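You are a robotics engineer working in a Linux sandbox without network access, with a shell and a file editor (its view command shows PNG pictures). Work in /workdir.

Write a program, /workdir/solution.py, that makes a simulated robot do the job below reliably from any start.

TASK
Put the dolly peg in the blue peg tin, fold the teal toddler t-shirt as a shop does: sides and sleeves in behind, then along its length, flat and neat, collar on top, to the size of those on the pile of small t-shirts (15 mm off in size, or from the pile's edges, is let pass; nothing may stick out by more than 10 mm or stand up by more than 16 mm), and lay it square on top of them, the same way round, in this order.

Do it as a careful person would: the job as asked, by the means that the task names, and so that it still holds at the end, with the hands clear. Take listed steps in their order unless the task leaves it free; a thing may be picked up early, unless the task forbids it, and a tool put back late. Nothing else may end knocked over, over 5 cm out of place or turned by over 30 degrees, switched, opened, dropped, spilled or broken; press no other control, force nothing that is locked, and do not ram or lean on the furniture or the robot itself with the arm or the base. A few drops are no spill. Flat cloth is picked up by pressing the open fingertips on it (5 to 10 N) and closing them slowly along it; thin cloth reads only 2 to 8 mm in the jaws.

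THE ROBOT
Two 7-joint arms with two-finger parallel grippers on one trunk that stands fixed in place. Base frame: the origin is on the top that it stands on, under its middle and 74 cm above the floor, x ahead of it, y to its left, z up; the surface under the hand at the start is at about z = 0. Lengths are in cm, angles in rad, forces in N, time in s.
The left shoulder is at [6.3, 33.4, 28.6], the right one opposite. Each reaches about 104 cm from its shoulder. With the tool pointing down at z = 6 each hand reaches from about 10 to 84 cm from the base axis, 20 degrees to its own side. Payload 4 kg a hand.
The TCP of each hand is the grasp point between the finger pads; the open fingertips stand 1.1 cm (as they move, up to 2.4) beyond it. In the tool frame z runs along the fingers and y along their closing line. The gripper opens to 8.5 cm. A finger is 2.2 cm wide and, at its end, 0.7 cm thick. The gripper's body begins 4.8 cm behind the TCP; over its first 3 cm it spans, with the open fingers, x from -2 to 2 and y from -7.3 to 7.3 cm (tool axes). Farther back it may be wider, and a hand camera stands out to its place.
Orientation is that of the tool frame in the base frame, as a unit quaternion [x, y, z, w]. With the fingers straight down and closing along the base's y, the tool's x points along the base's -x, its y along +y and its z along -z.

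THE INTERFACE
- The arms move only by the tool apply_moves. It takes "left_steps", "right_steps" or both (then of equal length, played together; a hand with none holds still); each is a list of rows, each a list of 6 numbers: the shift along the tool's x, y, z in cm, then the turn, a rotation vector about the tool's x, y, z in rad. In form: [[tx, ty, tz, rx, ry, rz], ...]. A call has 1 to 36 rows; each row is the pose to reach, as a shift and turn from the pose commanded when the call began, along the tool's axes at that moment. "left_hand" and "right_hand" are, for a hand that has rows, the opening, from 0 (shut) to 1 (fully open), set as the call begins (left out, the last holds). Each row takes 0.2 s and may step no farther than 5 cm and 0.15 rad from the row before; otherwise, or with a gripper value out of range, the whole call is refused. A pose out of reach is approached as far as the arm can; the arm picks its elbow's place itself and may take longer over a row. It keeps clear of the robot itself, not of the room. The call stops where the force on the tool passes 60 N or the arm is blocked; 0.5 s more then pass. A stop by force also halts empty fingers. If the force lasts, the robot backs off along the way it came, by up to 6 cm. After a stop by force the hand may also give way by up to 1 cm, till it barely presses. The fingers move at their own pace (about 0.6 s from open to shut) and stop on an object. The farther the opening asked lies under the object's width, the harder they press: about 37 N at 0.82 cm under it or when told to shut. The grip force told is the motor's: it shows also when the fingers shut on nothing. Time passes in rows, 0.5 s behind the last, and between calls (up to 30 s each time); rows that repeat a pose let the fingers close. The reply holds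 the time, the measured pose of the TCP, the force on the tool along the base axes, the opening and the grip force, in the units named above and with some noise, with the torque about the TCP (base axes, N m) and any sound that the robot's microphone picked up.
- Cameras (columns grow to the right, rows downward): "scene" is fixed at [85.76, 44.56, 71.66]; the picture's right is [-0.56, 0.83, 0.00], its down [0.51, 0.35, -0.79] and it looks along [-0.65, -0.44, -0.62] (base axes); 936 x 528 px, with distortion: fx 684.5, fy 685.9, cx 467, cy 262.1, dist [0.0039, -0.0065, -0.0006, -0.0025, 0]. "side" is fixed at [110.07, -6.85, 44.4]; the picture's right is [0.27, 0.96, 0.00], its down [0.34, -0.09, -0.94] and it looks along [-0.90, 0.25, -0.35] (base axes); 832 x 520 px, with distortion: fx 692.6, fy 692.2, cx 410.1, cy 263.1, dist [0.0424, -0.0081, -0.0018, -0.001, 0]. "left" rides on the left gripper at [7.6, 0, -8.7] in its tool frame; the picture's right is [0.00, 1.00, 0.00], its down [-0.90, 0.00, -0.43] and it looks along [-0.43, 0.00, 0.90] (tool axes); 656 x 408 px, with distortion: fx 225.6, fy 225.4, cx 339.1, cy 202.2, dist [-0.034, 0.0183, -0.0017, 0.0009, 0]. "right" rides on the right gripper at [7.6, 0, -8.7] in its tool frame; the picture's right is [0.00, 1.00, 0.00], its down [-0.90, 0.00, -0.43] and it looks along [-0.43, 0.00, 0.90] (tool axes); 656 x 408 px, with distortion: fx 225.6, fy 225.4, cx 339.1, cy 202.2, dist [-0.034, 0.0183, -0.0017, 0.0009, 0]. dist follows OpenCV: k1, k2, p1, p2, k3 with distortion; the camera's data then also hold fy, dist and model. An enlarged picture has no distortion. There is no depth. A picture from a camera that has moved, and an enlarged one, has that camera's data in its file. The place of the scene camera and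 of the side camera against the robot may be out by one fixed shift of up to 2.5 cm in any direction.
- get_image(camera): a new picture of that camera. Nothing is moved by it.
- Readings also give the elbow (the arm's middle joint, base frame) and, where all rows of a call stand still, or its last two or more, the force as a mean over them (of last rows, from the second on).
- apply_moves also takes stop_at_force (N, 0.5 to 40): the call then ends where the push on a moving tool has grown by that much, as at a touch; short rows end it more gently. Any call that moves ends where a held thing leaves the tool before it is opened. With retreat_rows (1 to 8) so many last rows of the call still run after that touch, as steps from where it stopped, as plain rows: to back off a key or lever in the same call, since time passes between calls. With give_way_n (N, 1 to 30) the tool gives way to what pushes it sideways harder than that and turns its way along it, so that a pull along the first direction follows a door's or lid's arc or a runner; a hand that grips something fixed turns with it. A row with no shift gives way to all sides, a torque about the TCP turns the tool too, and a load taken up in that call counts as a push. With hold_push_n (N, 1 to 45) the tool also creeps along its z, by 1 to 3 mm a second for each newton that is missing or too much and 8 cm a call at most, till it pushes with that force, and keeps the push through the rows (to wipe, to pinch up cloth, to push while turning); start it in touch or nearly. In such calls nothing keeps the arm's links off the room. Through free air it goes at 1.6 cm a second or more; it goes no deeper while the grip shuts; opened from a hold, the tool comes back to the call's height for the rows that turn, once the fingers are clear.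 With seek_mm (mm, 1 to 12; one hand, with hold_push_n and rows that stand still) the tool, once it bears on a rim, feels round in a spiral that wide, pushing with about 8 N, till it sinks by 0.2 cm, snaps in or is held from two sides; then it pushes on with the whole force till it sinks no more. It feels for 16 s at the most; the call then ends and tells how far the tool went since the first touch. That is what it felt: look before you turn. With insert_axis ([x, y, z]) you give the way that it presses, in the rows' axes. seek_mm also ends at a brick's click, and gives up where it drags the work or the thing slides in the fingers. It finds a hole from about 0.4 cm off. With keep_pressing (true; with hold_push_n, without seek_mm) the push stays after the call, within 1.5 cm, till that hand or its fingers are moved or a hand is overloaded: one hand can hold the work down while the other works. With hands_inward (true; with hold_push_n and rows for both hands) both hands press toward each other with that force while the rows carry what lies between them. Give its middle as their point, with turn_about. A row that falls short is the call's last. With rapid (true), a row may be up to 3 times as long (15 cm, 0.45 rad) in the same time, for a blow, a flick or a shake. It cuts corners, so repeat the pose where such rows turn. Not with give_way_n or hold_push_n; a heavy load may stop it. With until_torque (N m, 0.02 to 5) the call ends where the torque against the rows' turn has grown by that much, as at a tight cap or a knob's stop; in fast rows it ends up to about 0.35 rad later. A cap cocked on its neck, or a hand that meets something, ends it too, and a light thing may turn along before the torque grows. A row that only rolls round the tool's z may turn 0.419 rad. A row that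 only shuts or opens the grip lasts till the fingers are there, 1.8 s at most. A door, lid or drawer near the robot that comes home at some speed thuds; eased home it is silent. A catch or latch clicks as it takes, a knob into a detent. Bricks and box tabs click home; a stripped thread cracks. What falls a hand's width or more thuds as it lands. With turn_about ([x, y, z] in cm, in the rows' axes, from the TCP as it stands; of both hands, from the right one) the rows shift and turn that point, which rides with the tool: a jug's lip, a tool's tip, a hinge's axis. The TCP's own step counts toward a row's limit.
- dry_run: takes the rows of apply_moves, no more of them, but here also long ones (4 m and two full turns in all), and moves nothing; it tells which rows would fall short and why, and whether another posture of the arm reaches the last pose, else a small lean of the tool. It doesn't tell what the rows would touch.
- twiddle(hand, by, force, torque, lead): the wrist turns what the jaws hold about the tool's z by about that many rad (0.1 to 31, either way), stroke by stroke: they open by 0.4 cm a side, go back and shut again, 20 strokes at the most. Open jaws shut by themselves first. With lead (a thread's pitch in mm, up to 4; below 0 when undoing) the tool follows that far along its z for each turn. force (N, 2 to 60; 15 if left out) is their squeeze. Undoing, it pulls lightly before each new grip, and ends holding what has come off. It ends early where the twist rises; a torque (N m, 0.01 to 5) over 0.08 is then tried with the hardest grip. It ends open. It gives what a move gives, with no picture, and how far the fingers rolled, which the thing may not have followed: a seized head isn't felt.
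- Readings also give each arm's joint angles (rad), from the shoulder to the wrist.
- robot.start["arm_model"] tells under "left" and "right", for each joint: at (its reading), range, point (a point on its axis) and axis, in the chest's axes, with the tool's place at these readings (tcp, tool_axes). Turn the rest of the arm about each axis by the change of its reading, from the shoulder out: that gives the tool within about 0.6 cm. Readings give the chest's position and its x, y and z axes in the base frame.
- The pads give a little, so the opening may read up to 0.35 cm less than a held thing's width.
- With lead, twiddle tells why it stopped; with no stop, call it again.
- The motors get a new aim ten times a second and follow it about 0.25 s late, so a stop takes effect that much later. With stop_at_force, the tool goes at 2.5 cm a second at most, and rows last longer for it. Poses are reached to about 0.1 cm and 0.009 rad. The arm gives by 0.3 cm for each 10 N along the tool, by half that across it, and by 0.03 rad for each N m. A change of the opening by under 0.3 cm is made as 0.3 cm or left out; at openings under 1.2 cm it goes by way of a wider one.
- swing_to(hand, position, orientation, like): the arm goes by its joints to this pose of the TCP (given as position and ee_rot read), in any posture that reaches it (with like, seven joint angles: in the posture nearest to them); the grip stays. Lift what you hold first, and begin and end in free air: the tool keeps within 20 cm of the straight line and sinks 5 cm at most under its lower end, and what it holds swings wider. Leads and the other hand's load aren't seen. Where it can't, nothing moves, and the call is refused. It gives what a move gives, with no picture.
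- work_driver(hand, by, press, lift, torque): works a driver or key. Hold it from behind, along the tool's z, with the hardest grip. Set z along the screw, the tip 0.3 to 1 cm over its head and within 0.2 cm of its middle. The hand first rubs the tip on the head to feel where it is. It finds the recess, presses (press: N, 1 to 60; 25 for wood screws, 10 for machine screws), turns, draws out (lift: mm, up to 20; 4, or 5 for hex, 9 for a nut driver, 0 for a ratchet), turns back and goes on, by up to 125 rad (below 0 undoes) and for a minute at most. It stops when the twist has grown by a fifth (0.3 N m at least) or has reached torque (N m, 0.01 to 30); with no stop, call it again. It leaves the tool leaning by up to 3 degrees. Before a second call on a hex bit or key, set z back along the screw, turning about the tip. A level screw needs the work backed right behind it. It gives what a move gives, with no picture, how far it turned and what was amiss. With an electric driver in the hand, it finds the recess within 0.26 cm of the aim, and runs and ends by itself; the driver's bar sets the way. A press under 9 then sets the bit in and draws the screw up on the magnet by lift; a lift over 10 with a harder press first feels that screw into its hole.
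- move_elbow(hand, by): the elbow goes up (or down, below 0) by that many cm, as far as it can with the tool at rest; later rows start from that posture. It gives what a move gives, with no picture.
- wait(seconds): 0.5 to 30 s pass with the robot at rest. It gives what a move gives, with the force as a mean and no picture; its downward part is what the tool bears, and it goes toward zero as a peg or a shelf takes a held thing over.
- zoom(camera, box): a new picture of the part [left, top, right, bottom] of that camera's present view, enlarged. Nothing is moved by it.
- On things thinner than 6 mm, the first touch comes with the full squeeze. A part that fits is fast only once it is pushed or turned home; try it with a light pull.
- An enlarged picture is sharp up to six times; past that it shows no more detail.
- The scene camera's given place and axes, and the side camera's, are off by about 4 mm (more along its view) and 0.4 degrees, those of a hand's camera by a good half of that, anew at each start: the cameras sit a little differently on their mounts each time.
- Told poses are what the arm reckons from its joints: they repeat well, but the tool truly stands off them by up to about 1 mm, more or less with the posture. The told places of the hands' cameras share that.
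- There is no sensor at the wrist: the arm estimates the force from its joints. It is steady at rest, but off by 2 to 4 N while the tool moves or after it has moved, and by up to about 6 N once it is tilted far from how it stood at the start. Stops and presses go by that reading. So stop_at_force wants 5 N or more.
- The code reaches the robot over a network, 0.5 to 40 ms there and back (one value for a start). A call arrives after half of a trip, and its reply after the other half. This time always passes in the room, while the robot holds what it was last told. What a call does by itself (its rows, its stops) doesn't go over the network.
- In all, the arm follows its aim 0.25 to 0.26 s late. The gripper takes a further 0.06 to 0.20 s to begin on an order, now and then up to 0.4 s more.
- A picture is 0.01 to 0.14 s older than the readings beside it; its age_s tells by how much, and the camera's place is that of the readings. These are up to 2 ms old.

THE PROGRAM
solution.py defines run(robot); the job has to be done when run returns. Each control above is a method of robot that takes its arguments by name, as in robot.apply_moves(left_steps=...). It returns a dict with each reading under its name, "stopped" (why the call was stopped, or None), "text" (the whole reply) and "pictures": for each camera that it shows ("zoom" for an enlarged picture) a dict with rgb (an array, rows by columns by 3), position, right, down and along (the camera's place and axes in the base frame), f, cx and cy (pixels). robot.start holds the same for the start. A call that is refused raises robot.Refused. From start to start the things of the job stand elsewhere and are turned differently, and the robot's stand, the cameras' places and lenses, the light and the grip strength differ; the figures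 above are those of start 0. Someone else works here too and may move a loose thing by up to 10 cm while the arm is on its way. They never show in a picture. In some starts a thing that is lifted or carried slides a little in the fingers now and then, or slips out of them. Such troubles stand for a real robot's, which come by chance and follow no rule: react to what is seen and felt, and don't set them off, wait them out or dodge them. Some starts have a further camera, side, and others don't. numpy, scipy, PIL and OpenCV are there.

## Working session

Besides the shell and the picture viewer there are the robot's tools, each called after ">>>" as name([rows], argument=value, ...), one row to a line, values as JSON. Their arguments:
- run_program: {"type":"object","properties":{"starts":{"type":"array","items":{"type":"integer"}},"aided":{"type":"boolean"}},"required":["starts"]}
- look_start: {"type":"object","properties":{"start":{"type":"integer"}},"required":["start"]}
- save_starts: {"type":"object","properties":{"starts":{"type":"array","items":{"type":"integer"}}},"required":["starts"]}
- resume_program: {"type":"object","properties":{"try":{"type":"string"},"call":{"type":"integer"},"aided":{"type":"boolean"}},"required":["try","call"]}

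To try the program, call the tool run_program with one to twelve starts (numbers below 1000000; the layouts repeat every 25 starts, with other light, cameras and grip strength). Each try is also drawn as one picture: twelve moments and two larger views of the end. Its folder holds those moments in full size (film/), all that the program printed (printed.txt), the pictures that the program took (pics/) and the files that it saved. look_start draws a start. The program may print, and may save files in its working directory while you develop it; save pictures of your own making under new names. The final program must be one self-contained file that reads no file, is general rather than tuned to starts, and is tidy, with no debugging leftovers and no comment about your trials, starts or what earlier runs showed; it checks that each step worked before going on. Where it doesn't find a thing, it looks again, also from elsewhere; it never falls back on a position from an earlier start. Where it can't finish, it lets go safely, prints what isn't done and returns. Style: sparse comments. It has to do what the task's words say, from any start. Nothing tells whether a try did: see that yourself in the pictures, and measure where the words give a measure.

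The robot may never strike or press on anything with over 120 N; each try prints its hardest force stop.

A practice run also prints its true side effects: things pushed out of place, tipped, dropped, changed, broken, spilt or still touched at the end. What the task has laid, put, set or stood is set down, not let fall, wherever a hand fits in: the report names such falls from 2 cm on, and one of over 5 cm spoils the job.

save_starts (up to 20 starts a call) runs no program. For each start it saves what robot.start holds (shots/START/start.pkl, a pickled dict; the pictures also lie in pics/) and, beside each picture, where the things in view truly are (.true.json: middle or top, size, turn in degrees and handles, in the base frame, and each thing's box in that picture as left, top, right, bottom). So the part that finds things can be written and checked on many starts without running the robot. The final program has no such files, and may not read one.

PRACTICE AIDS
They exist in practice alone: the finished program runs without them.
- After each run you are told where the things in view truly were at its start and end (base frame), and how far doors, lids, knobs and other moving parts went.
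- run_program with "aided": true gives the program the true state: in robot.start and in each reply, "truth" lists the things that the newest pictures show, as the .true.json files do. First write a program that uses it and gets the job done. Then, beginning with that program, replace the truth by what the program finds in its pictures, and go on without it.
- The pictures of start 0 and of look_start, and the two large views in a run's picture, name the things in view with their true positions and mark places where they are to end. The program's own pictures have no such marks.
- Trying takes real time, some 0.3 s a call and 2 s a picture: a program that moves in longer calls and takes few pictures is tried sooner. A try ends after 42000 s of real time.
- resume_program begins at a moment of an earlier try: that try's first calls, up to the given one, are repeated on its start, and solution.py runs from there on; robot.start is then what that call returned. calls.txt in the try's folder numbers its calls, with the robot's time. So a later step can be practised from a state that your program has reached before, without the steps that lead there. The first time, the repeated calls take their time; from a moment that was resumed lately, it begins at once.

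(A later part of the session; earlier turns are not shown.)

```bash
cd /workdir; cat src/g_fold.py
```

```text
Move = namedtuple("Move", "poses hands cost stage frame")
CORNERS, OUTS = np.array([HEM, CUFF]), np.array([HEM_OUT, CUFF_OUT])
SIDE_RIMS, SIDE_IN = np.array([(14.45, -16.7), (21.45, 8.5)]), unit(left_of(CUFF - HEM))
KITE = np.array([(2, 1), (9, -22), (9, -36), (3, -46), (-3, -46), (-9, -36), (-9, -22), (-2, 1)])
BOTH, LENGTH = np.array([-1, 1]), np.ptp(PATTERN[:, 1])
ON_PILE = ("stacked", "pressed")
TIP_INSET, EDGE_INSET, GRIP_X = 1.4, 0.6, 6.8
PACKET_INSET, PACKET_JAWS = 1.8, 5.0
# How far the cloth comes to lie beyond the fingers, and how much the packet grows on its way.
FIRST_LEAD, SIDE_LEAD, HEM_LEAD, PACKET_LEAD, GROWTH = 2.5, 2.0, 2.0, 4.3, np.array([0.75, 1.7])
TOLERANCE, THICKNESS = 1.5, 3.1


def hold_tips(tips):
    return Hold(np.array([tip.point - TIP_INSET * tip.out for tip in tips]), np.array([heading(tip.out) for tip in tips]))


def hold_rim(points, inward, inset=EDGE_INSET):
    """The hold with the jaws across the cloth's rim."""
    return Hold(points + inset * inward, heading(left_of(inward)))


def hold_corners(cloth, tips):
    """The hold at the ends of the rim that runs between two corners."""
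    a, b = (tip.point for tip in tips)
    inward = unit(left_of(b - a))
    inward *= np.sign(dot(inward, cloth.middle - a))
    return hold_rim(np.array([cloth.rim(p + 1.8 * unit(q - p), inward) for p, q in ((a, b), (b, a))]), inward)


def hold_side(frames, side):
    return hold_rim(frames.place(SIDE_RIMS * (side, 1)), frames.way([SIDE_IN * (side, 1)]))


def side_crease(side, offset):
    return Crease(math.pi * (side < 0), offset)


def both_ways(frames, half, y):
    """The ends of a level hold in the frames, in either order."""
    return np.array([frames.place([(-k * half, y), (k * half, y)]) for k in BOTH])


class ShirtWork:
    """Spreads, folds and stacks the shirt, with a look at it before each move."""

    def __init__(self, worker, tin, shots):
        self.worker, self.room, self.planner, self.tin = worker, worker.room, worker.planner, tin
        self.catalogue = Catalogue()
        seen = [mask for mask in (find_shirt(worker.view(shot, TABLE, 1.0)) for shot in shots) if mask is not None]
        self.place = TABLE.middle(max(seen, key=np.sum)) if seen else STATIONS[2]
        self.pile = worker.locate("pile", find_pile)[0]
        self.size = self.pile.size + (0.7, 1.1)
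        self.width, self.length = self.size - GROWTH
        self.stage, self.angle, self.folded_at = "heap", 0.0, []

    def run(self):
        """Starts afresh from whatever turns out badly, and grows less strict as the rounds go by."""
        for slack in np.interp(np.arange(110), (0, 30, 80, 100), (1.25, TOLERANCE - 0.05, TOLERANCE, 3)):
            cloth = self.see()
            block = cloth.block(self.angle)
            log('        slack', fm(slack, 2), 'flaws', fm([self.flaw(block, z) for z in (self.size, self.size - GROWTH, (self.width, LENGTH))]), 'offset', fm(self.offset(cloth, block)))  # DEV
            if self.stage == "pressed" and (miss := max(self.flaw(block, self.size), self.offset(cloth, block))) < slack:
                if miss > TOLERANCE:
                    break
                return
            if self.stage == "stacked" and max(self.flaw(block, self.size), self.offset(cloth, block)) < slack + 0.5:
                self.tin.put_back()
                self.stage = "pressed" if self.press_flat() < THICKNESS + slack - 1.25 else "heap"
            elif self.stage in ("packet", *ON_PILE) and self.flaw(block, self.size - 0.4) < slack + 0.3:
                self.stack(cloth, block)
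            elif self.stage in ("strip", "packet") and self.flaw(block, (self.width + 0.2, LENGTH + 0.5)) < slack + 0.3:
                self.fold_length(cloth, block)
            elif not self.tin.set_aside():
                self.open_or_fold(cloth)
        raise Trouble("the t-shirt would not lie neatly enough")

    def see(self):
        places = [self.place] + list(STATIONS)
        for tries in range(7):
            if not places:
                break
            over = places.pop(0)
            shot = self.worker.look(over)
            self.room.follow(self.worker.view(shot, TABLE, 3.2))
            z = Room.LOW + 1.0 if self.stage in ON_PILE else {"heap": 1.0, "packet": 1.2}.get(self.stage, 0.5)
            mask = find_shirt(self.worker.view(shot, TABLE, z))
            if mask is None:
                continue
            centre, radius = cv2.minEnclosingCircle(TABLE.outline(mask).astype(np.float32))
            self.place = np.array(centre)
            if norm(self.place - over) + radius > 29 and tries < 4:
                places.insert(0, self.place)
                continue
            view = self.worker.closeup(shot, self.place, radius + 3, z, self.stage not in ("strip", "packet", *ON_PILE))
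            if (mask := find_shirt(view)) is not None:
                return Cloth(view, mask)
        raise Trouble("the t-shirt is not found")

    def flaw(self, block, size):
        """How far the block is from being a clean rectangle of that size."""
        return max(np.abs(block.size - size).max(), 1.4 * block.ragged)

    def offset(self, cloth, block):
        """How far the block is from the pile's edges, going by where the pile was and by what shows of it."""
        corners = self.pile.frame.local(block.frame.place(rectangle(block.size)))
        shows = cloth.field[cloth.red & (TABLE.sample(self.room.inside, cloth.places, 0) > 1)]
        return max(np.abs(corners - rectangle(self.size)).max(), -shows.min(initial=0) - 1.5)

    def strain(self, keys):
        return self.planner.strain(self.room.stood_on(keys))

    def outlook(self, keys):
        """The cost of a later move."""
        return self.strain(keys) + self.room.footing(keys[1][..., :2])

    def moves(self, stage, keys, frames, middle, costs=0.0):
        """The safe moves through the keys; frames and middle tell where each would leave the shirt."""
        places, angles = frames.place([middle]).reshape(-1, 2), np.ravel(frames.angle)
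        return [Move(r.poses, r.hands, r.cost, stage, Frame(places[r.index % len(angles)], angles[r.index % len(angles)]))
                for r in self.planner.routes(self.room.stood_on(leaving(keys)), costs)]

    def lays(self, stage, hold, outlines, keys, later, middle):
        """The moves that lay the shirt where there is room for it; keys and later costs are functions of its frames."""
        if self.strain(pinching(hold)) > 30:
            log('        out of reach', stage, fm(hold.points), fm(self.strain(pinching(hold))))  # DEV
            return []
        frames, costs = self.planner.placements(outlines, lambda f: np.atleast_2d(self.strain(keys(f))).min(0) + later(f))
        self.parts = frames, costs, np.atleast_2d(self.strain(keys(frames))).min(0), later(frames)  # DEV
        return self.moves(stage, keys(frames), frames, middle, costs)

    def make(self, moves, opening=JAWS):
        """Makes the cheapest move that the arms can follow; False if there is none."""
        move, done = self.worker.handle(sorted(moves, key=lambda move: move.cost), opening)
        if done:
            self.stage, (self.place, self.angle) = move.stage, move.frame
            self.folded_at += [move.frame] * (move.stage == "side")
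        return move is not None

    def open_or_fold(self, cloth):
        lie = cloth.lie(self.catalogue)
        if lie.misfit < 1.2 and cloth.area > 620:
            if self.stage in ("side", "strip") and self.is_half_folded(cloth, lie) and self.make(self.fold_side(cloth, lie)):
                return
            if self.spread(cloth, lie):
                return
        tips = cloth.tips()
        if self.stage == "kite" and tips:
            ends = [max(tips, key=lambda tip: tip.merit + 0.4 * end * dot(tip.point, along(self.angle))) for end in BOTH]
            span = norm(ends[0].point - ends[1].point)
            if span > 39.5 and self.make(self.hang(hold_tips(ends), span - 2 * TIP_INSET + 0.5, "hung")):
                return
            tips = ends[:1] + tips
        else:
            trail = -along(self.angle) * (0.08 if self.stage in ("hung", "cuffs") else 0)
            tips.sort(key=lambda tip: self.planner.chance.normal(0, 0.25) - tip.merit - dot(tip.point, trail))
        if not any(self.make(self.take_tip(hold_tips([tip]))) for tip in tips):
            raise Trouble("no corner of the t-shirt is in reach")

    def take_tip(self, hold):
        """Hangs the shirt from one corner and lays it out, so that its tail is the corner farthest from that."""
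        return self.lays("kite", hold, [(KITE, 1), (rectangle((6, DRAG)) - (0, 46 + DRAG / 2), 0.3)],
                         lambda f: laying(hold, f.centre, along(f.angle), 46),
                         lambda f: self.outlook(pinching(Hold(f.place([(0, 0), (0, -42)]), f.angle))), (0, -21))

    def hang(self, hold, span, stage):
        """Hangs the shirt from two far corners and lays it out, which leaves one crease between them."""
        def later(frames):
            if stage == "cuffs":
                return self.outlook(pinching(hold_rim(frames.place([(-12.7, -28), (12.7, -28)]), along(frames.angle))))
            cuffs = [Hold(frames.place([(k * half, 0), (-k * 12, -25)]), frames.angle + [math.pi / 2, -k * 0.6]) for k in BOTH]
            return np.mean([self.outlook(pinching(both)) for both in cuffs], 0)

        half = span / 2
        outline = np.array([(half + 1, 1), (half, -6), (15, -12), (14, -28), (-14, -28), (-15, -12), (-half, -6), (-half - 1, 1)])
        return self.lays(stage, hold, [(outline, 1), (rectangle((26, DRAG)) - (0, 28 + DRAG / 2), 0.2)],
                         lambda f: laying(hold, both_ways(f, half, 0), along(f.angle), 29), later, (0, -10))

    def side_tips(self, cloth, lie, side):
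        places = lie.place(CORNERS * (side, 1))
        outs = unit(places - lie.place((CORNERS - 2 * OUTS) * (side, 1)))
        return [cloth.tip(out, place, 4) for out, place in zip(outs, places)]

    def span(self, lie, hold):
        """How far apart the hands may go without straining any layer that they hold."""
        a, b = (lie.under(point) for point in hold.points)
        return norm(a[:, None] - b).min()

    def spread(self, cloth, lie):
        """Hangs the shirt from two free corners that have its crease fall open."""
        tips = {side: self.side_tips(cloth, lie, side) for side in BOTH}
        miss = {side: norm([tip.point for tip in tips[side]] - lie.place(CORNERS * (side, 1))) for side in BOTH}
        cover = {side: np.array([lie.covered(p) for p in CORNERS * (side, 1)]) for side in BOTH}
        creased, fall = lie.crease is not NO_CREASE, along(lie.crease.angle)
        log('        corners miss', fm(list(miss.values())), 'cover', fm(list(cover.values())), 'creased', creased)  # DEV
        free = [side for side in BOTH if cover[side][0] < -1 and miss[side][0] < 5.5]
        holds = {side: hold_corners(cloth, tips[side]) for side in free
                 if cover[side][1] < 1 and (not creased or dot(fall, SIDE_IN * (side, 1)) > 0.6)}
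        leads = {side: -side if cloth.print_area > 12 else side for side in BOTH}
        clean = [side for side in holds if miss[side].max() < 2 and lie.misfit < 0.7]
        if self.make([move for side in clean for move in self.first_fold(holds[side], leads[side])]):
            return True
        for side in sorted(holds, key=lambda side: miss[side].max()):
            if self.make(self.take_side(holds[side], self.span(lie, holds[side]), leads[side])):
                return True
        if len(free) == 2 and (not creased or fall[1] > -0.3):
            hem = hold_corners(cloth, [tips[side][0] for side in BOTH])
            if self.make(self.take_hem(hem, self.span(lie, hem))):
                return True
        cuffs = hold_tips([tips[side][1] for side in BOTH])
        return (max(cover[side][1] for side in BOTH) < 2 and self.stage != "cuffs"
                and self.make(self.hang(cuffs, self.span(lie, cuffs), "cuffs")))

    def open_lays(self, hold, keys):
        def later(frames):
            sides = np.sort([self.outlook(pinching(hold_side(frames, side))) for side in BOTH], 0)
            return sides[0] + 0.2 * np.minimum(sides[1], 25)

        return self.lays("open", hold, [(np.clip(PATTERN, (-HEM[0], -99), (HEM[0], 99)), 0.7), (PATTERN, 0.3)], keys, later, (0, 0))

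    def take_hem(self, hold, span):
        """Hangs the shirt from its hem and lays it out."""
        return self.open_lays(hold, lambda f: laying(hold, both_ways(f, span / 2, HEM[1] + 1.5), -along(f.angle), 39, LAY_PITCH))

    def take_side(self, hold, span, lead):
        """Hangs the shirt from a hem corner and a cuff, and lays it face down with that side on the lead."""
        held = (SIDE_RIMS[0] + EDGE_INSET * SIDE_IN + np.outer((0, span), unit(CUFF - HEM))) * (lead, 1)
        return self.open_lays(hold, lambda f: laying(hold, f.place(held), f.way([(lead, 0)]), 40, LAY_PITCH))

    def first_fold(self, hold, lead):
        """Lays the shirt face down by one side, and folds that side in without letting go."""
        def keys(frames):
            laid = laying(hold, frames.place(held), frames.way([(lead, 0)]), 40)
            return folding(laid, frames.place(side_crease(lead, self.width / 2 + FIRST_LEAD / 2).mirrored(held)), 1.4)

        def later(frames):
            hem, waist = (frames.place([(-GRIP_X, y), (GRIP_X, y)]) for y in (HEM[1], 0))
            return (self.outlook(self.side_fold(hold_side(frames, -lead), frames, side_crease(-lead, self.width / 2)))
                    + self.outlook(self.length_fold(hem, frames, PATTERN[:, 1].max(), 0))
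                    + self.outlook(self.onto_pile(waist, frames, True)) + self.staleness(frames))

        held, half = (SIDE_RIMS + EDGE_INSET * SIDE_IN) * (lead, 1), self.width / 2
        outlines = [(np.clip(PATTERN, (-half, -99), (half, 99)), 6), (np.minimum(PATTERN, (-half, 99)) * (lead, 1), 0.7),
                    (np.maximum(PATTERN, (half, -99)) * (lead, 1), 0.3), (np.array([(-14, 3), (-23, 4), (-27, 11), (-14, 15)]) * (lead, 1), 0.15)]
        return self.lays("side", hold, outlines, keys, later, (-4 * lead, 0))

    def staleness(self, frames):
        """A cost for folding where it has gone wrong before."""
        return sum(3 * np.exp(-(norm(frames.centre - old.centre) / 10) ** 2 - (wrap(frames.angle - old.angle) / 0.4) ** 2)[:, 0]
                   for old in self.folded_at)

    def is_half_folded(self, cloth, lie):
        return (lie.misfit < 0.5 and cloth.print_area < 8 and abs(math.sin(lie.crease.angle)) < 0.08
                and abs(lie.crease.offset - self.width / 2) < 1.5)

    def side_fold(self, hold, frame, crease):
        ends = crease._replace(offset=crease.offset + SIDE_LEAD / 2).mirrored(frame.local(hold.points))
        return folding(pinching(hold), frame.place(ends), 1.4)

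    def fold_side(self, cloth, lie):
        hold = hold_corners(cloth, self.side_tips(cloth, lie, -int(np.sign(math.cos(lie.crease.angle)))))
        crease = Crease(lie.crease.angle + math.pi, self.width - lie.crease.offset)
        return self.moves("strip", self.side_fold(hold, lie.frame, crease), lie.frame, (0, 0))

    def length_fold(self, rims, frame, top, pull):
        hold, back = hold_rim(rims, along(frame.angle)), -pull * along(frame.angle)
        ends = Crease(math.pi / 2, top - self.length - HEM_LEAD / 2).mirrored(frame.local(hold.points))
        return folding(pinching(hold) + [pose(hold.points + back, 1.0, hold.yaws)] * (pull > 0), frame.place(ends) + back, 2.0)

    def foot(self, cloth, block):
        """Two points on the rim at the block's foot."""
        places = block.frame.place([(side * GRIP_X, -block.size[1] / 2) for side in BOTH])
        return np.array([cloth.rim(place, along(block.frame.angle)) for place in places])

    def fold_length(self, cloth, block):
        """Folds the hem up to the shoulders, after pulling the strip back if the hands need the room."""
        for pull in (0, 4, 8):
            keys = self.length_fold(self.foot(cloth, block), block.frame, block.size[1] / 2, pull)
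            if self.make(self.moves("packet", keys, block.frame, (0, self.length / 2 - pull))):
                return
        self.stage = "heap"

    def onto_pile(self, rims, frame, turn_over):
        ends = self.pile.frame.place([(side * GRIP_X, PACKET_LEAD - self.size[1] / 2) for side in (-BOTH if turn_over else BOTH)])
        return stacking(hold_rim(rims, along(frame.angle), PACKET_INSET), ends, -along(self.pile.frame.angle), 19, Room.LOW)

    def stack(self, cloth, block):
        """Takes the packet by its fold, so that both halves are held, and lays it collar up on the pile."""
        if self.stage == "packet":
            self.pile = self.worker.locate("pile", find_pile)[0]
        keys = self.onto_pile(self.foot(cloth, block), block.frame, cloth.print_area < 20)
        if not self.make(self.moves("stacked", keys, self.pile.frame, (0, 0)), PACKET_JAWS):
            self.stage = "heap"

    def press_flat(self):
        """Pats the packet wherever it stands up, and gives its thickness."""
        frame, bounds = self.pile.frame, self.pile.size / 2 - (1.5, 3.5)
        for rounds_left in range(3, -1, -1):
            grid, heights = self.worker.heights(frame.centre, 14, Room.LOW + np.arange(-1.5, 7, 0.1))
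            places = frame.local(grid.all_places())
            over = np.where((np.abs(places) < self.size / 2 - 0.7).all(-1), np.nan_to_num(heights) - Room.LOW + 0.2, 0)
            over = ndimage.grey_opening(over, footprint=grid.disc(0.4))
            log('        thickness', fm(over.max()), 'median', fm(np.median(over[over > 0])))  # DEV
            keep(f'relief{rounds_left}', (grid.corner, heights, over))  # DEV
            if over.max() < THICKNESS - 0.5 or not rounds_left:
                break
            spots = []
            while over.max() > THICKNESS - 1 and len(spots) < 8:
                spot = places[np.unravel_index(over.argmax(), over.shape)]
                over[(np.abs(places - spot) < (2.0, 3.5)).all(-1)] = 0
                spots.append(np.clip(spot, -bounds, bounds))
            self.worker.pat(frame.place(sorted(spots, key=heading)), along(frame.angle), Room.LOW - 0.2)
        return over.max()
```

```bash
cd /workdir; cat src/a_core.py src/b_see.py
```

```text
"""Puts the peg in its tin, spreads and folds the t-shirt, and lays it on the pile. Lengths are in cm."""
import contextlib
import copy
import itertools
import math
from collections import Counter, namedtuple

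import cv2
import numpy as np
from scipy import ndimage, optimize
from scipy.spatial.transform import Rotation as Rot

SIDES = ("left", "right")
OTHER = {"left": "right", "right": "left"}
SIGN = {"left": 1, "right": -1}
UP = np.array([0.0, 0.0, 1.0])
OPEN = 8.5
TIP = 2.4
CAMERA_AT = np.array([7.6, 0.0, -8.7 - TIP])
UPPER, FORE, HAND, SHOULDER_Z = 42.1, 31.4, 31.0 + TIP, 28.6


class Trouble(Exception):
    """The job can't go on."""


def xy(p):
    return np.array(p[:2], float)


def at(p, z):
    return np.array([p[0], p[1], z], float)


def norm(v):
    return np.linalg.norm(v, axis=-1)


def unit(v):
    return np.asarray(v, float) / (norm(v)[..., None] + 1e-12)


def dot(a, b):
    return (np.asarray(a) * b).sum(-1)


def wrap(a):
    return (a + math.pi) % (2 * math.pi) - math.pi


def heading(v):
    return np.arctan2(v[..., 1], v[..., 0])


def along(a):
    return np.stack([np.cos(a), np.sin(a)], -1)


def left_of(v):
    return np.stack([-v[..., 1], v[..., 0]], -1)


class Frame(namedtuple("Frame", "centre angle")):
    """A frame on the table. Its points are (across, along): to the right of its heading, and with it."""

    def way(self, v):
        v, ahead = np.asarray(v, float), along(self.angle)
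        return v[..., 1:] * ahead - v[..., :1] * left_of(ahead)

    def place(self, p):
        return self.centre + self.way(p)

    def local(self, p):
        d, ahead = np.asarray(p) - self.centre, along(self.angle)
        return np.stack([-dot(d, left_of(ahead)), dot(d, ahead)], -1)


def pose(p, z, yaw, lean=(0.0, 0.0)):
    """A hand's pose: its fingertips' place, the way its camera faces (not wrapped), and the fingers' lean from straight down."""
    p, lean = np.asarray(p, float), np.asarray(lean, float)
    return np.stack(np.broadcast_arrays(p[..., 0], p[..., 1], z, yaw, lean[..., 0], lean[..., 1]), -1)


def rotation(q):
    return Rot.from_rotvec([q[5], -q[4], 0]) * Rot.from_euler("z", q[3]) * Rot.from_quat([0, 1, 0, 0])


def pointing(q):
    tilt = norm(q[..., 4:])[..., None]
    return np.concatenate([q[..., 4:] * np.sinc(tilt / math.pi), -np.cos(tilt)], -1)


def tcp(q):
    return q[:3] - TIP * pointing(q)


def raised(q, by):
    return q + [0, 0, by, 0, 0, 0]


class Arm:
    """A rough model of an arm with its elbow up, good for ranking plans."""

    RADII = np.array([5.0, 5.5, 7.0] + [5.2] * 4 + [4.8] * 3 + [4.6] * 4 + [3.0, 3.0, 1.8, 2.8], np.float32)
    HAND_BALLS = slice(10, None)

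    def __init__(self, base):
        self.base, self.shoulder = base, at(base, SHOULDER_Z)

    def inward(self, p):
        """The yaw that has the wrist in the middle of its range."""
        return heading(p[..., :2] - self.base) + math.pi

    def joints(self, q):
        """Elbow and wrist, and how far the arm is from each end of its reach."""
        way = pointing(q)
        wrist = q[..., :3] - HAND * way
        span = norm(wrist - self.shoulder)
        ahead = unit(wrist - self.shoulder)
        cos = np.clip((UPPER ** 2 + span ** 2 - FORE ** 2) / (2 * UPPER * span), -1, 1)[..., None]
        elbow = self.shoulder + UPPER * (cos * ahead + np.sqrt(1 - cos ** 2) * unit(UP - ahead * ahead[..., 2:]))
        bend = np.arccos(np.clip(dot(unit(wrist - elbow), way), -1, 1))
        out = norm(wrist[..., :2] - self.base)
        return elbow, wrist, np.stack([span - 25.5, 70.5 - span, (1.92 - bend) * 30, out - 14], -1)

    def twist(self, q):
        return self.inward(self.joints(q)[1]) - q[..., 3]

    def balls(self, q):
        elbow, wrist, _ = self.joints(q)
        way, tip = pointing(q), q[..., :3]
        side = np.concatenate([-along(q[..., 3]), 0 * tip[..., :1]], -1)
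        side = unit(side - way * dot(side, way)[..., None])
        jaw = np.cross(way, side)
        points = [0 * tip + at(self.base, z) for z in (8, 18, SHOULDER_Z)]
        points += [self.shoulder + (elbow - self.shoulder) * t for t in (0.25, 0.5, 0.75, 1)]
        points += [elbow + (wrist - elbow) * t for t in (0.33, 0.67, 1)]
        points += [tip - way * d for d in (28, 23, 18, 13)]
        points += [tip - way * 8 + jaw * 2.8, tip - way * 8 - jaw * 2.8, tip - way * 2, tip - way * 12 + side * 7.6]
        return np.stack(points, -2)

    def eye_pose(self, over, distance=58):
        """The pose that has the camera look at a place from as nearly above as it can, past the fingers."""
        out, tries = unit(over - self.base), []
        for tilt in sorted(np.arange(-10, 17) * 0.05, key=abs):
            q = pose(over - out * distance * math.sin(tilt), distance * math.cos(tilt), self.inward(over), out * (tilt + 0.17))
            q[:3] -= rotation(q).apply(CAMERA_AT)
            tries.append(q)
        return max(tries, key=lambda q: min(*self.joints(q)[2], 1.5))


class Bot:
    """The robot, moved by poses of its fingertips."""

    def __init__(self, robot):
        self.robot, self.last = robot, robot.start
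        start = robot.start if "arm_model" in robot.start else dev_model()  # DEV
        self.arm = {s: Arm(xy(start["arm_model"][s]["point"][0]) + xy(start["chest position"])) for s in SIDES}
        self.cmd = {s: self.measured(s) for s in SIDES}

    def measured(self, s):
        turn = Rot.from_quat(self.last[s + "_ee_rot"])
        way = turn.apply(UP)
        tip = self.last[s + "_position"] + TIP * way
        lean = unit(way[:2]) * math.acos(np.clip(-way[2], -1, 1))
        yaw = heading((Rot.from_rotvec([-lean[1], lean[0], 0]) * turn).apply([-1, 0, 0]))
        joints = self.last[s + "_joint angles"]
        near = self.arm[s].inward(tip - HAND * way) - SIGN[s] * (joints[6] + joints[4] * math.cos(joints[5]))
        return pose(tip, tip[2], near + wrap(yaw - near), lean)

    def resync(self):
        """In free air: takes up where the hands are, if that isn't where they were sent."""
        for s in SIDES:
            miss = self.measured(s) - self.cmd[s]
            if norm(miss[:3]) > 0.6 or norm(miss[3:]) > 0.035:
                self.cmd[s] = self.measured(s)

    def contorted(self, s):
        return abs(self.last[s + "_joint angles"][2]) > 1.2

    def width(self, s):
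        return self.last[s + "_width"]

    def rows(self, paths):
        args = {}
        for s, path in paths.items():
            back, turns = rotation(self.cmd[s]).inv(), [np.zeros(3)]
            for q in path:
                turn = (back * rotation(q)).as_rotvec()
                turns.append(min((turn, turn - 2 * math.pi * unit(turn)), key=lambda t: norm(t - turns[-1])))
            shifts = back.apply([tcp(q) - tcp(self.cmd[s]) for q in path])
            args[s + "_steps"] = np.c_[shifts, turns[1:]].round(4).tolist()
        return args

    def steps(self, paths, step, turn):
        """The paths from where the hands are now, cut into rows no longer than step and turn."""
        paths = {s: np.vstack([self.cmd[s], path]) for s, path in paths.items()}
        gaps = np.array([np.diff(path, axis=0) for path in paths.values()])
        need = np.maximum(norm(gaps[..., :3]) / step, (np.abs(gaps[..., 3]) + norm(gaps[..., 4:])) / turn).max(0)
        counts = np.maximum(1, np.ceil(need)).astype(int)
        return {s: np.vstack([np.linspace(a, b, n + 1)[1:] for a, b, n in zip(path, path[1:], counts)])
                for s, path in paths.items()}

    def go(self, paths, step=4.6, grip=None, **options):
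        """Moves the hands in step through their poses; True if they got to the end, or nearly."""
        paths = self.steps(paths, step, 0.145)
        hands = {s + "_hand": min(1.0, width / OPEN) for s, width in (grip or {}).items()}
        turns = max(np.ptp(np.r_[self.cmd[s][3], path[:, 3]]) for s, path in paths.items())
        count, total = 36 if turns < 2.7 else 18, max(map(len, paths.values()))
        for i in range(0, total, count):
            part = {s: path[i:i + count] for s, path in paths.items()}
            self.last = self.robot.apply_moves(**self.rows(part), **hands, **options)
            if self.last["stopped"] or "out of reach" in self.last["text"]:
                self.cmd.update({s: self.measured(s) for s in paths})
                miss = max(norm(self.cmd[s][:3] - path[-1, :3]) for s, path in part.items())
                log('   short', fm(miss), self.last['text'][:200].replace('\n', ' / ')) if not self.last["stopped"] else 0  # DEV
                if self.last["stopped"] or i + count >= total or miss > 4:
                    return not self.last["stopped"] and miss < 1.5
                return self.go({s: path[i + count:] for s, path in paths.items()}, step, **options)
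            self.cmd.update({s: path[-1] for s, path in part.items()})
        return True

    def can(self, paths):
        rows = self.rows(self.steps(paths, 25, 1.5))
        self.verdict = self.robot.dry_run(**{name: steps[:36] for name, steps in rows.items()})["text"]  # DEV
        return "fall short" not in self.verdict

    def grip(self, widths):
        return self.go({s: [self.cmd[s]] for s in widths}, grip=widths)

    def swing(self, s, q):
        arm = self.arm[s]
        like = [-SIGN[s] * float(heading(xy(q) - arm.base)), 0.3, 0.0, 1.3, 0.0, 1.4, SIGN[s] * float(arm.twist(q))]
        try:
            self.last = self.robot.swing_to(hand=s, position=tcp(q).tolist(), orientation=rotation(q).as_quat().tolist(), like=like)
        except self.robot.Refused:
            return False
        self.cmd[s] = self.measured(s)
        return not self.last["stopped"]

    def picture(self, camera):
        return self.robot.get_image(camera=camera)["pictures"][camera]

    def zoom(self, camera, picture, centre, radius):
        ring = centre + radius * along(np.arange(12) * math.pi / 6)
        uv = np.nan_to_num(project(picture, np.c_[ring, np.zeros(12)]))
        size = np.array(picture["rgb"].shape[1::-1])
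        low = np.clip(uv.min(0), 0, size - 40)
        box = np.r_[low, np.clip(uv.max(0), low + 40, size)]
        return self.robot.zoom(camera=camera, box=box.astype(int).tolist())["pictures"]["zoom"]


def project(picture, points):
    d = np.asarray(points, float) - picture["position"]
    z = d @ picture["along"]
    z = np.where(z < 1, np.nan, z)
    x, y = d @ picture["right"] / z, d @ picture["down"] / z
    k = picture.get("dist")
    if k is not None:
        r2 = x * x + y * y
        g = np.where(r2 < 4, 1 + k[0] * r2 + k[1] * r2 ** 2 + k[4] * r2 ** 3, np.nan)
        x, y = x * g + 2 * k[2] * x * y + k[3] * (r2 + 2 * x * x), y * g + k[2] * (r2 + 2 * y * y) + 2 * k[3] * x * y
    return np.stack([picture["cx"] + picture["f"] * x, picture["cy"] + picture.get("fy", picture["f"]) * y], -1)


class Grid:
    """A patch of the level plane as seen from above: rows run along -x, columns along -y."""

    def __init__(self, centre, half, scale):
        self.scale = scale
        self.corner = xy(centre) + half
        self.shape = tuple(np.broadcast_to(np.round(2 * np.asarray(half) * scale).astype(int), 2))

    def places(self, cells):
        return self.corner - (np.asarray(cells) + 0.5) / self.scale

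    def cells(self, places):
        return (self.corner - np.asarray(places)) * self.scale - 0.5

    def all_places(self):
        return self.places(np.moveaxis(np.indices(self.shape), 0, -1))

    def sample(self, field, places, outside):
        cells = np.moveaxis(self.cells(places), -1, 0)
        return ndimage.map_coordinates(field, cells, order=1, cval=outside, output=float)

    def disc(self, radius):
        n = 2 * max(1, round(radius * self.scale)) + 1
        return cv2.getStructuringElement(cv2.MORPH_ELLIPSE, (n, n))

    def opened(self, mask, radius):
        return cv2.morphologyEx(mask.astype(np.uint8), cv2.MORPH_OPEN, self.disc(radius)) > 0

    def closed(self, mask, radius):
        return cv2.morphologyEx(mask.astype(np.uint8), cv2.MORPH_CLOSE, self.disc(radius)) > 0

    def grown(self, mask, radius):
        return cv2.dilate(mask.astype(np.uint8), self.disc(radius)) > 0

    def depth(self, mask):
        """Distance to the mask's edge, above zero inside it."""
        inside, outside = (cv2.distanceTransform(m.astype(np.uint8), cv2.DIST_L2, 0) for m in (mask, ~mask))
        return np.clip(np.where(mask, inside - 0.5, 0.5 - outside) / self.scale, -200, 200)

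    def blobs(self, mask, least):
        labels, n = ndimage.label(mask)
        sizes = np.bincount(labels.ravel(), minlength=n + 1)[1:] / self.scale ** 2
        return [ndimage.binary_fill_holes(labels == i + 1) for i in np.argsort(-sizes) if sizes[i] >= least]

    def area(self, mask):
        return mask.sum() / self.scale ** 2

    def outline(self, mask):
        found = cv2.findContours(mask.astype(np.uint8), cv2.RETR_EXTERNAL, cv2.CHAIN_APPROX_NONE)[0]
        return self.places(max(found, key=len)[:, 0, ::-1])

    def middle(self, mask):
        return self.places(ndimage.center_of_mass(mask))

    def box(self, mask):
        """The least rectangle round the mask: its frame, headed along its length, and its width and length."""
        centre, size, angle = cv2.minAreaRect(self.outline(mask).astype(np.float32))
        angle = math.radians(angle + (90 if size[1] > size[0] else 0))
        return Frame(np.array(centre), angle), np.sort(size) + 1 / self.scale

    def hull(self, mask):
        return self.filled(cv2.convexHull(self.outline(mask).astype(np.float32))[:, 0])

    def filled(self, polygon):
        mask = np.zeros(self.shape, np.uint8)
        return cv2.fillPoly(mask, [np.round(self.cells(polygon)[:, ::-1] * 16).astype(np.int32)], 1, shift=4) > 0


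def tints(rgb):
    """Green against red, and blue against green."""
    f = np.log(rgb.astype(np.float32) + 2)
    return f[..., 1] - f[..., 0], f[..., 2] - f[..., 1]


class View:
    """A picture laid onto a grid at height z; its tints are told against the table's."""

    def __init__(self, picture, grid, z, table):
        self.grid = grid
        self.table_is = table  # DEV
        places = grid.all_places()
        uv = np.nan_to_num(project(picture, np.dstack([places, np.full(grid.shape, z)])), nan=-9).astype(np.float32)
        h, w = picture["rgb"].shape[:2]
        self.seen = (uv[..., 0] > 1) & (uv[..., 0] < w - 2) & (uv[..., 1] > 1) & (uv[..., 1] < h - 2)
        self.rgb = cv2.remap(np.asarray(picture["rgb"], np.float32), uv[..., 0], uv[..., 1], cv2.INTER_LINEAR)
        soft = cv2.GaussianBlur(self.rgb, (0, 0), 1.0)
        u, v = tints(soft)
        self.u, self.v, self.light = u - table[0], v - table[1], soft[..., 1] / table[2]
        self.clipped = soft[..., 0] > 247

    def table(self):
        return self.seen & (self.u > -0.075) & ((self.u < 0.1) | self.clipped & (self.u < 0.25)) & (np.abs(self.v) < 0.17)

    def coloured(self):
        """Neither the table's colour nor the grey of the robot, nor a blend of the two."""
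        return self.seen & (self.light > 0.25) & ((self.u < -0.11) | (np.abs(self.v - 1.55 * self.u) > 0.33))

    def teal(self):
        return self.seen & (self.u > 0.34) & (self.v > 0.45 * self.u) & (self.v < 1.05 * self.u) & (self.light > 0.15)

    def printed(self):
        """White or yellow, as the print on the shirt's front."""
        return self.seen & (self.light > 0.9) & (self.u > -0.05) & (self.u < 0.4) & ((self.u > 0.12) | (self.v < -0.15))

    def blue(self):
        return self.seen & (self.u > 0.08) & (self.v > 1.2 * self.u) & (2 * self.v - self.u > 0.76)

    def red(self):
        return self.seen & (self.u < -0.2) & (self.v > 0.2)


def table_colour(picture):
    """The commonest wood colour of the top ahead of the robot, and how much of it is washed out."""
    rgb = View(picture, Grid((32, 0), np.array([22, 30]), 2), 0, (0, 0, 1)).rgb.reshape(-1, 3)
    u, v = tints(rgb)
    wood = (rgb[:, 1] > 40) & (u < 0.02) & (u > -0.45) & (v < -0.1)
    if wood.sum() < 200:
        return (-0.25, -0.43, 130.0), 1.0
    return (np.median(u[wood]), np.median(v[wood]), np.median(rgb[wood, 1])), float(np.mean(rgb[:, 1] > 245))


TABLE = Grid((35, 0), np.array([45, 70]), 2)
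Thing = namedtuple("Thing", "frame size")


def rectangle(size):
    return np.array([[-1, 1], [1, 1], [1, -1], [-1, -1]]) * np.asarray(size) / 2


def patches(grid, mask, least):
    return grid.blobs(grid.closed(grid.opened(mask, 0.2), 0.4), least)


def find_tin(view, on_top):
    for mask in patches(view.grid, view.blue(), 40):
        frame, size = view.grid.box(mask)
        if 5 < size[0] < 14 and 11 < size[1] < 22 and np.percentile(view.v[mask], 90) > 0.59 and on_top(frame.centre):
            return Thing(frame, size)
    return None


def find_pile(view, on_top):
    """The top shirt of the pile, headed toward its collar, where the shoulders leave the corners bare."""
    for mask in patches(view.grid, view.red(), 150):
        frame, size = view.grid.box(mask)
        if 15 < size[0] and size[1] < 24 and view.grid.area(mask) > 0.8 * size.prod() and on_top(frame.centre):
            bare = norm(view.grid.outline(mask)[:, None] - frame.place(rectangle(size))).min(0)
            quarter = int(np.argmax(np.minimum(bare, np.roll(bare, -1)) + [0.2, 0, 0.2, 0]))
            return Thing(Frame(frame.centre, frame.angle - quarter * math.pi / 2), size[::-1] if quarter % 2 else size)
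    return None


def peg_kernels(scale, angle):
    """A peg's quarters as filters: light wood, a dark slot, and a shadow round it."""
    size = 12 * scale + 1
    across, length = np.moveaxis(Frame(0, angle).local(Grid((0, 0), size / scale / 2, 3 * scale).all_places()), -1, 0)
    beyond = np.maximum(np.abs(across) - 0.7, np.abs(length) - 4.5)
    shade = np.select([beyond > 0, (np.abs(across) < 0.17) & (length < 1)], [-0.5, -1.0], 1.0)
    for a, b in itertools.product((1, -1), repeat=2):
        part = (beyond < 0.7) & (a * across > 0) & (b * length > 0)
        kernel = np.where(part, shade - shade[part].mean(), 0).astype(np.float32)
        yield cv2.resize(kernel * 18 / np.abs(kernel).sum(), (size, size), interpolation=cv2.INTER_AREA)


def find_peg(view, within):
    """The likeliest place of the peg, and its contrast."""
    grid, angles = view.grid, np.arange(48) * math.pi / 24
    light, wood = np.log(view.rgb[..., 1] + 2), view.table().astype(np.float32)
    share, ground = (cv2.GaussianBlur(f, (0, 0), 2 * grid.scale) for f in (wood, wood * light))
    light = np.clip(light - ground / (share + 1e-3), -0.7, 0.4)
    quarters = np.array([[cv2.filter2D(light, -1, k) for k in peg_kernels(grid.scale, a)] for a in angles])
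    hidden = grid.opened(~view.seen | (view.light < 0.3), 0.5)
    scores = (2 * quarters.min(1) + quarters.mean(1)) / 3 * (within & (share > 0.7) & (grid.depth(hidden) < -2.5))
    best = np.unravel_index(scores.argmax(), scores.shape)
    return Frame(grid.places(best[1:]), angles[best[0]]), scores[best]


def find_shirt(view):
    """The teal patch, with its print."""
    grid = view.grid
    for teal in patches(grid, view.teal(), 60):
        return patches(grid, teal | grid.hull(teal) & view.printed(), 0)[0]
    return None


def relief(pictures, grid, levels):
    """The height at which the weave matches best between the pictures, at each place; nan where that is unclear."""
    def weave(picture, z):
        light = np.log(View(picture, grid, z, (0, 0, 1)).rgb[..., 1] + 2)
        fine = cv2.GaussianBlur(light, (0, 0), 0.8) - cv2.GaussianBlur(light, (0, 0), 0.33 * grid.scale)
        return fine / np.sqrt(cv2.GaussianBlur(fine ** 2, (0, 0), 0.3 * grid.scale) + 1e-5)

    match = np.array([np.mean([cv2.GaussianBlur(a * b, (0, 0), 0.5 * grid.scale)
                               for a, b in itertools.combinations([weave(p, z) for p in pictures], 2)], 0) for z in levels])
    heights = levels[match.argmax(0)]
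    smooth = np.abs(heights - ndimage.median_filter(heights, int(1.5 * grid.scale))) < 0.4
    return np.where(smooth & (match.max(0) > 0.3), heights, np.nan)


class Room:
    """What is known of the top: where it ends, what stands on it, and how much room there is at each place."""

    LOW, TALL = 4.3, 16.0

    def __init__(self, posts):
        self.to_posts = np.min([norm(TABLE.all_places() - p) for p in posts], 0) - 5.5
        self.inside = self.to_tin = self.to_pile = self.to_low = self.to_others = np.full(TABLE.shape, 99.0)
        self.tin = self.pile = None
        self.others = np.zeros(TABLE.shape, bool)

    def learn(self, views):
        shirt = np.any([mask for mask in map(find_shirt, views) if mask is not None] + [self.inside > 999], 0)
        taken = np.any([TABLE.opened(v.coloured(), 0.5) for v in views], 0) & ~TABLE.grown(shirt, 1.5)
        bare = TABLE.closed(np.any([v.table() for v in views], 0) & ~taken | shirt, 0.5)
        parts = TABLE.blobs(TABLE.opened(bare, 1.5), 500)
        if not parts:
            raise Trouble("the table top is not made out")
        top = TABLE.hull(parts[0])
        self.inside, self.others = TABLE.depth(top), top & ~bare & (self.to_posts > 8)
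        for view in views:
            self.follow(view)

    def on_top(self, p):
        return TABLE.sample(np.minimum(self.inside + 2, self.to_posts - 2), [p], -99)[0] > 0

    def follow(self, view, least=3.0):
        """Keeps track of the tin and the pile, if they are seen whole and have moved by at least that much."""
        def newer(old, new):
            if not (old and new and least):
                return new or old
            return new if norm(new.frame.centre - old.frame.centre) >= least and norm(np.sort(new.size) - np.sort(old.size)) < 1.8 else old

        self.tin, self.pile = newer(self.tin, find_tin(view, self.on_top)), newer(self.pile, find_pile(view, self.on_top))
        self.to_tin, self.to_pile = (-TABLE.depth(TABLE.filled(thing.frame.place(rectangle(thing.size + 0.6)))) if thing
                                     else np.full(TABLE.shape, 99.0) for thing in (self.tin, self.pile))
        self.to_low = np.minimum(self.to_tin, self.to_pile)
        self.others &= self.to_low > 4
        self.to_others = -TABLE.depth(TABLE.opened(self.others, 1.0))

    def hazard(self):
        """How bad each place is for cloth to lie on."""
        kinds = ((self.inside, 9, 0.1), (self.to_posts, 5, 0.1), (self.to_pile, 3, 0.03), (self.to_tin, 3, 0.08),
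                 (self.to_others - 2, 9, 0.1), (TABLE.all_places()[..., 0], 9, 0.03))
        return sum(weight * np.clip(1.5 - distance, 0, most) ** 2 for distance, most, weight in kinds)

    def footing(self, points):
        """How bad it is to plan a pinch at these points, given that the cloth may come to lie a little off."""
        clear = np.min([self.inside + 1, self.to_tin, np.maximum(self.to_pile, 1.5 - self.to_pile), self.to_others], 0)
        return TABLE.sample(np.clip(5.5 - clear, 0, 6) ** 2 + 3 * (self.to_pile < 0), points, 40).sum(-1)

    def ground(self, places):
        """The height of cloth that is draped over the low things."""
        return np.clip(self.LOW - 0.4 - 1.2 * TABLE.sample(self.to_low, places, 99), 0, self.LOW - 0.4)

    def stood_on(self, keys):
        """The keys of a move, raised where its pinch is on the pile or its fingers pass over the low things."""
        on_pile = TABLE.sample(self.to_pile, keys[1][..., :2], 99) < 0.5
        rises = [on_pile * (self.LOW - 0.2)] * 2
        rises += [(TABLE.sample(self.to_low, q[..., :2], 99) < 3) * np.maximum(0, self.LOW + 0.9 - q[..., 2]) for q in keys[2:]]
        return [q + pose((0, 0), rise, 0) for q, rise in zip(keys, rises)]

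    def headroom(self, points):
        low, others = (TABLE.sample(field, points[..., :2], 99) for field in (self.to_low, self.to_others))
        z = points[..., 2]
        return np.min([z + 0.5, np.maximum(z - self.LOW, low - 1), np.maximum(z - self.TALL, others)], 0)
```

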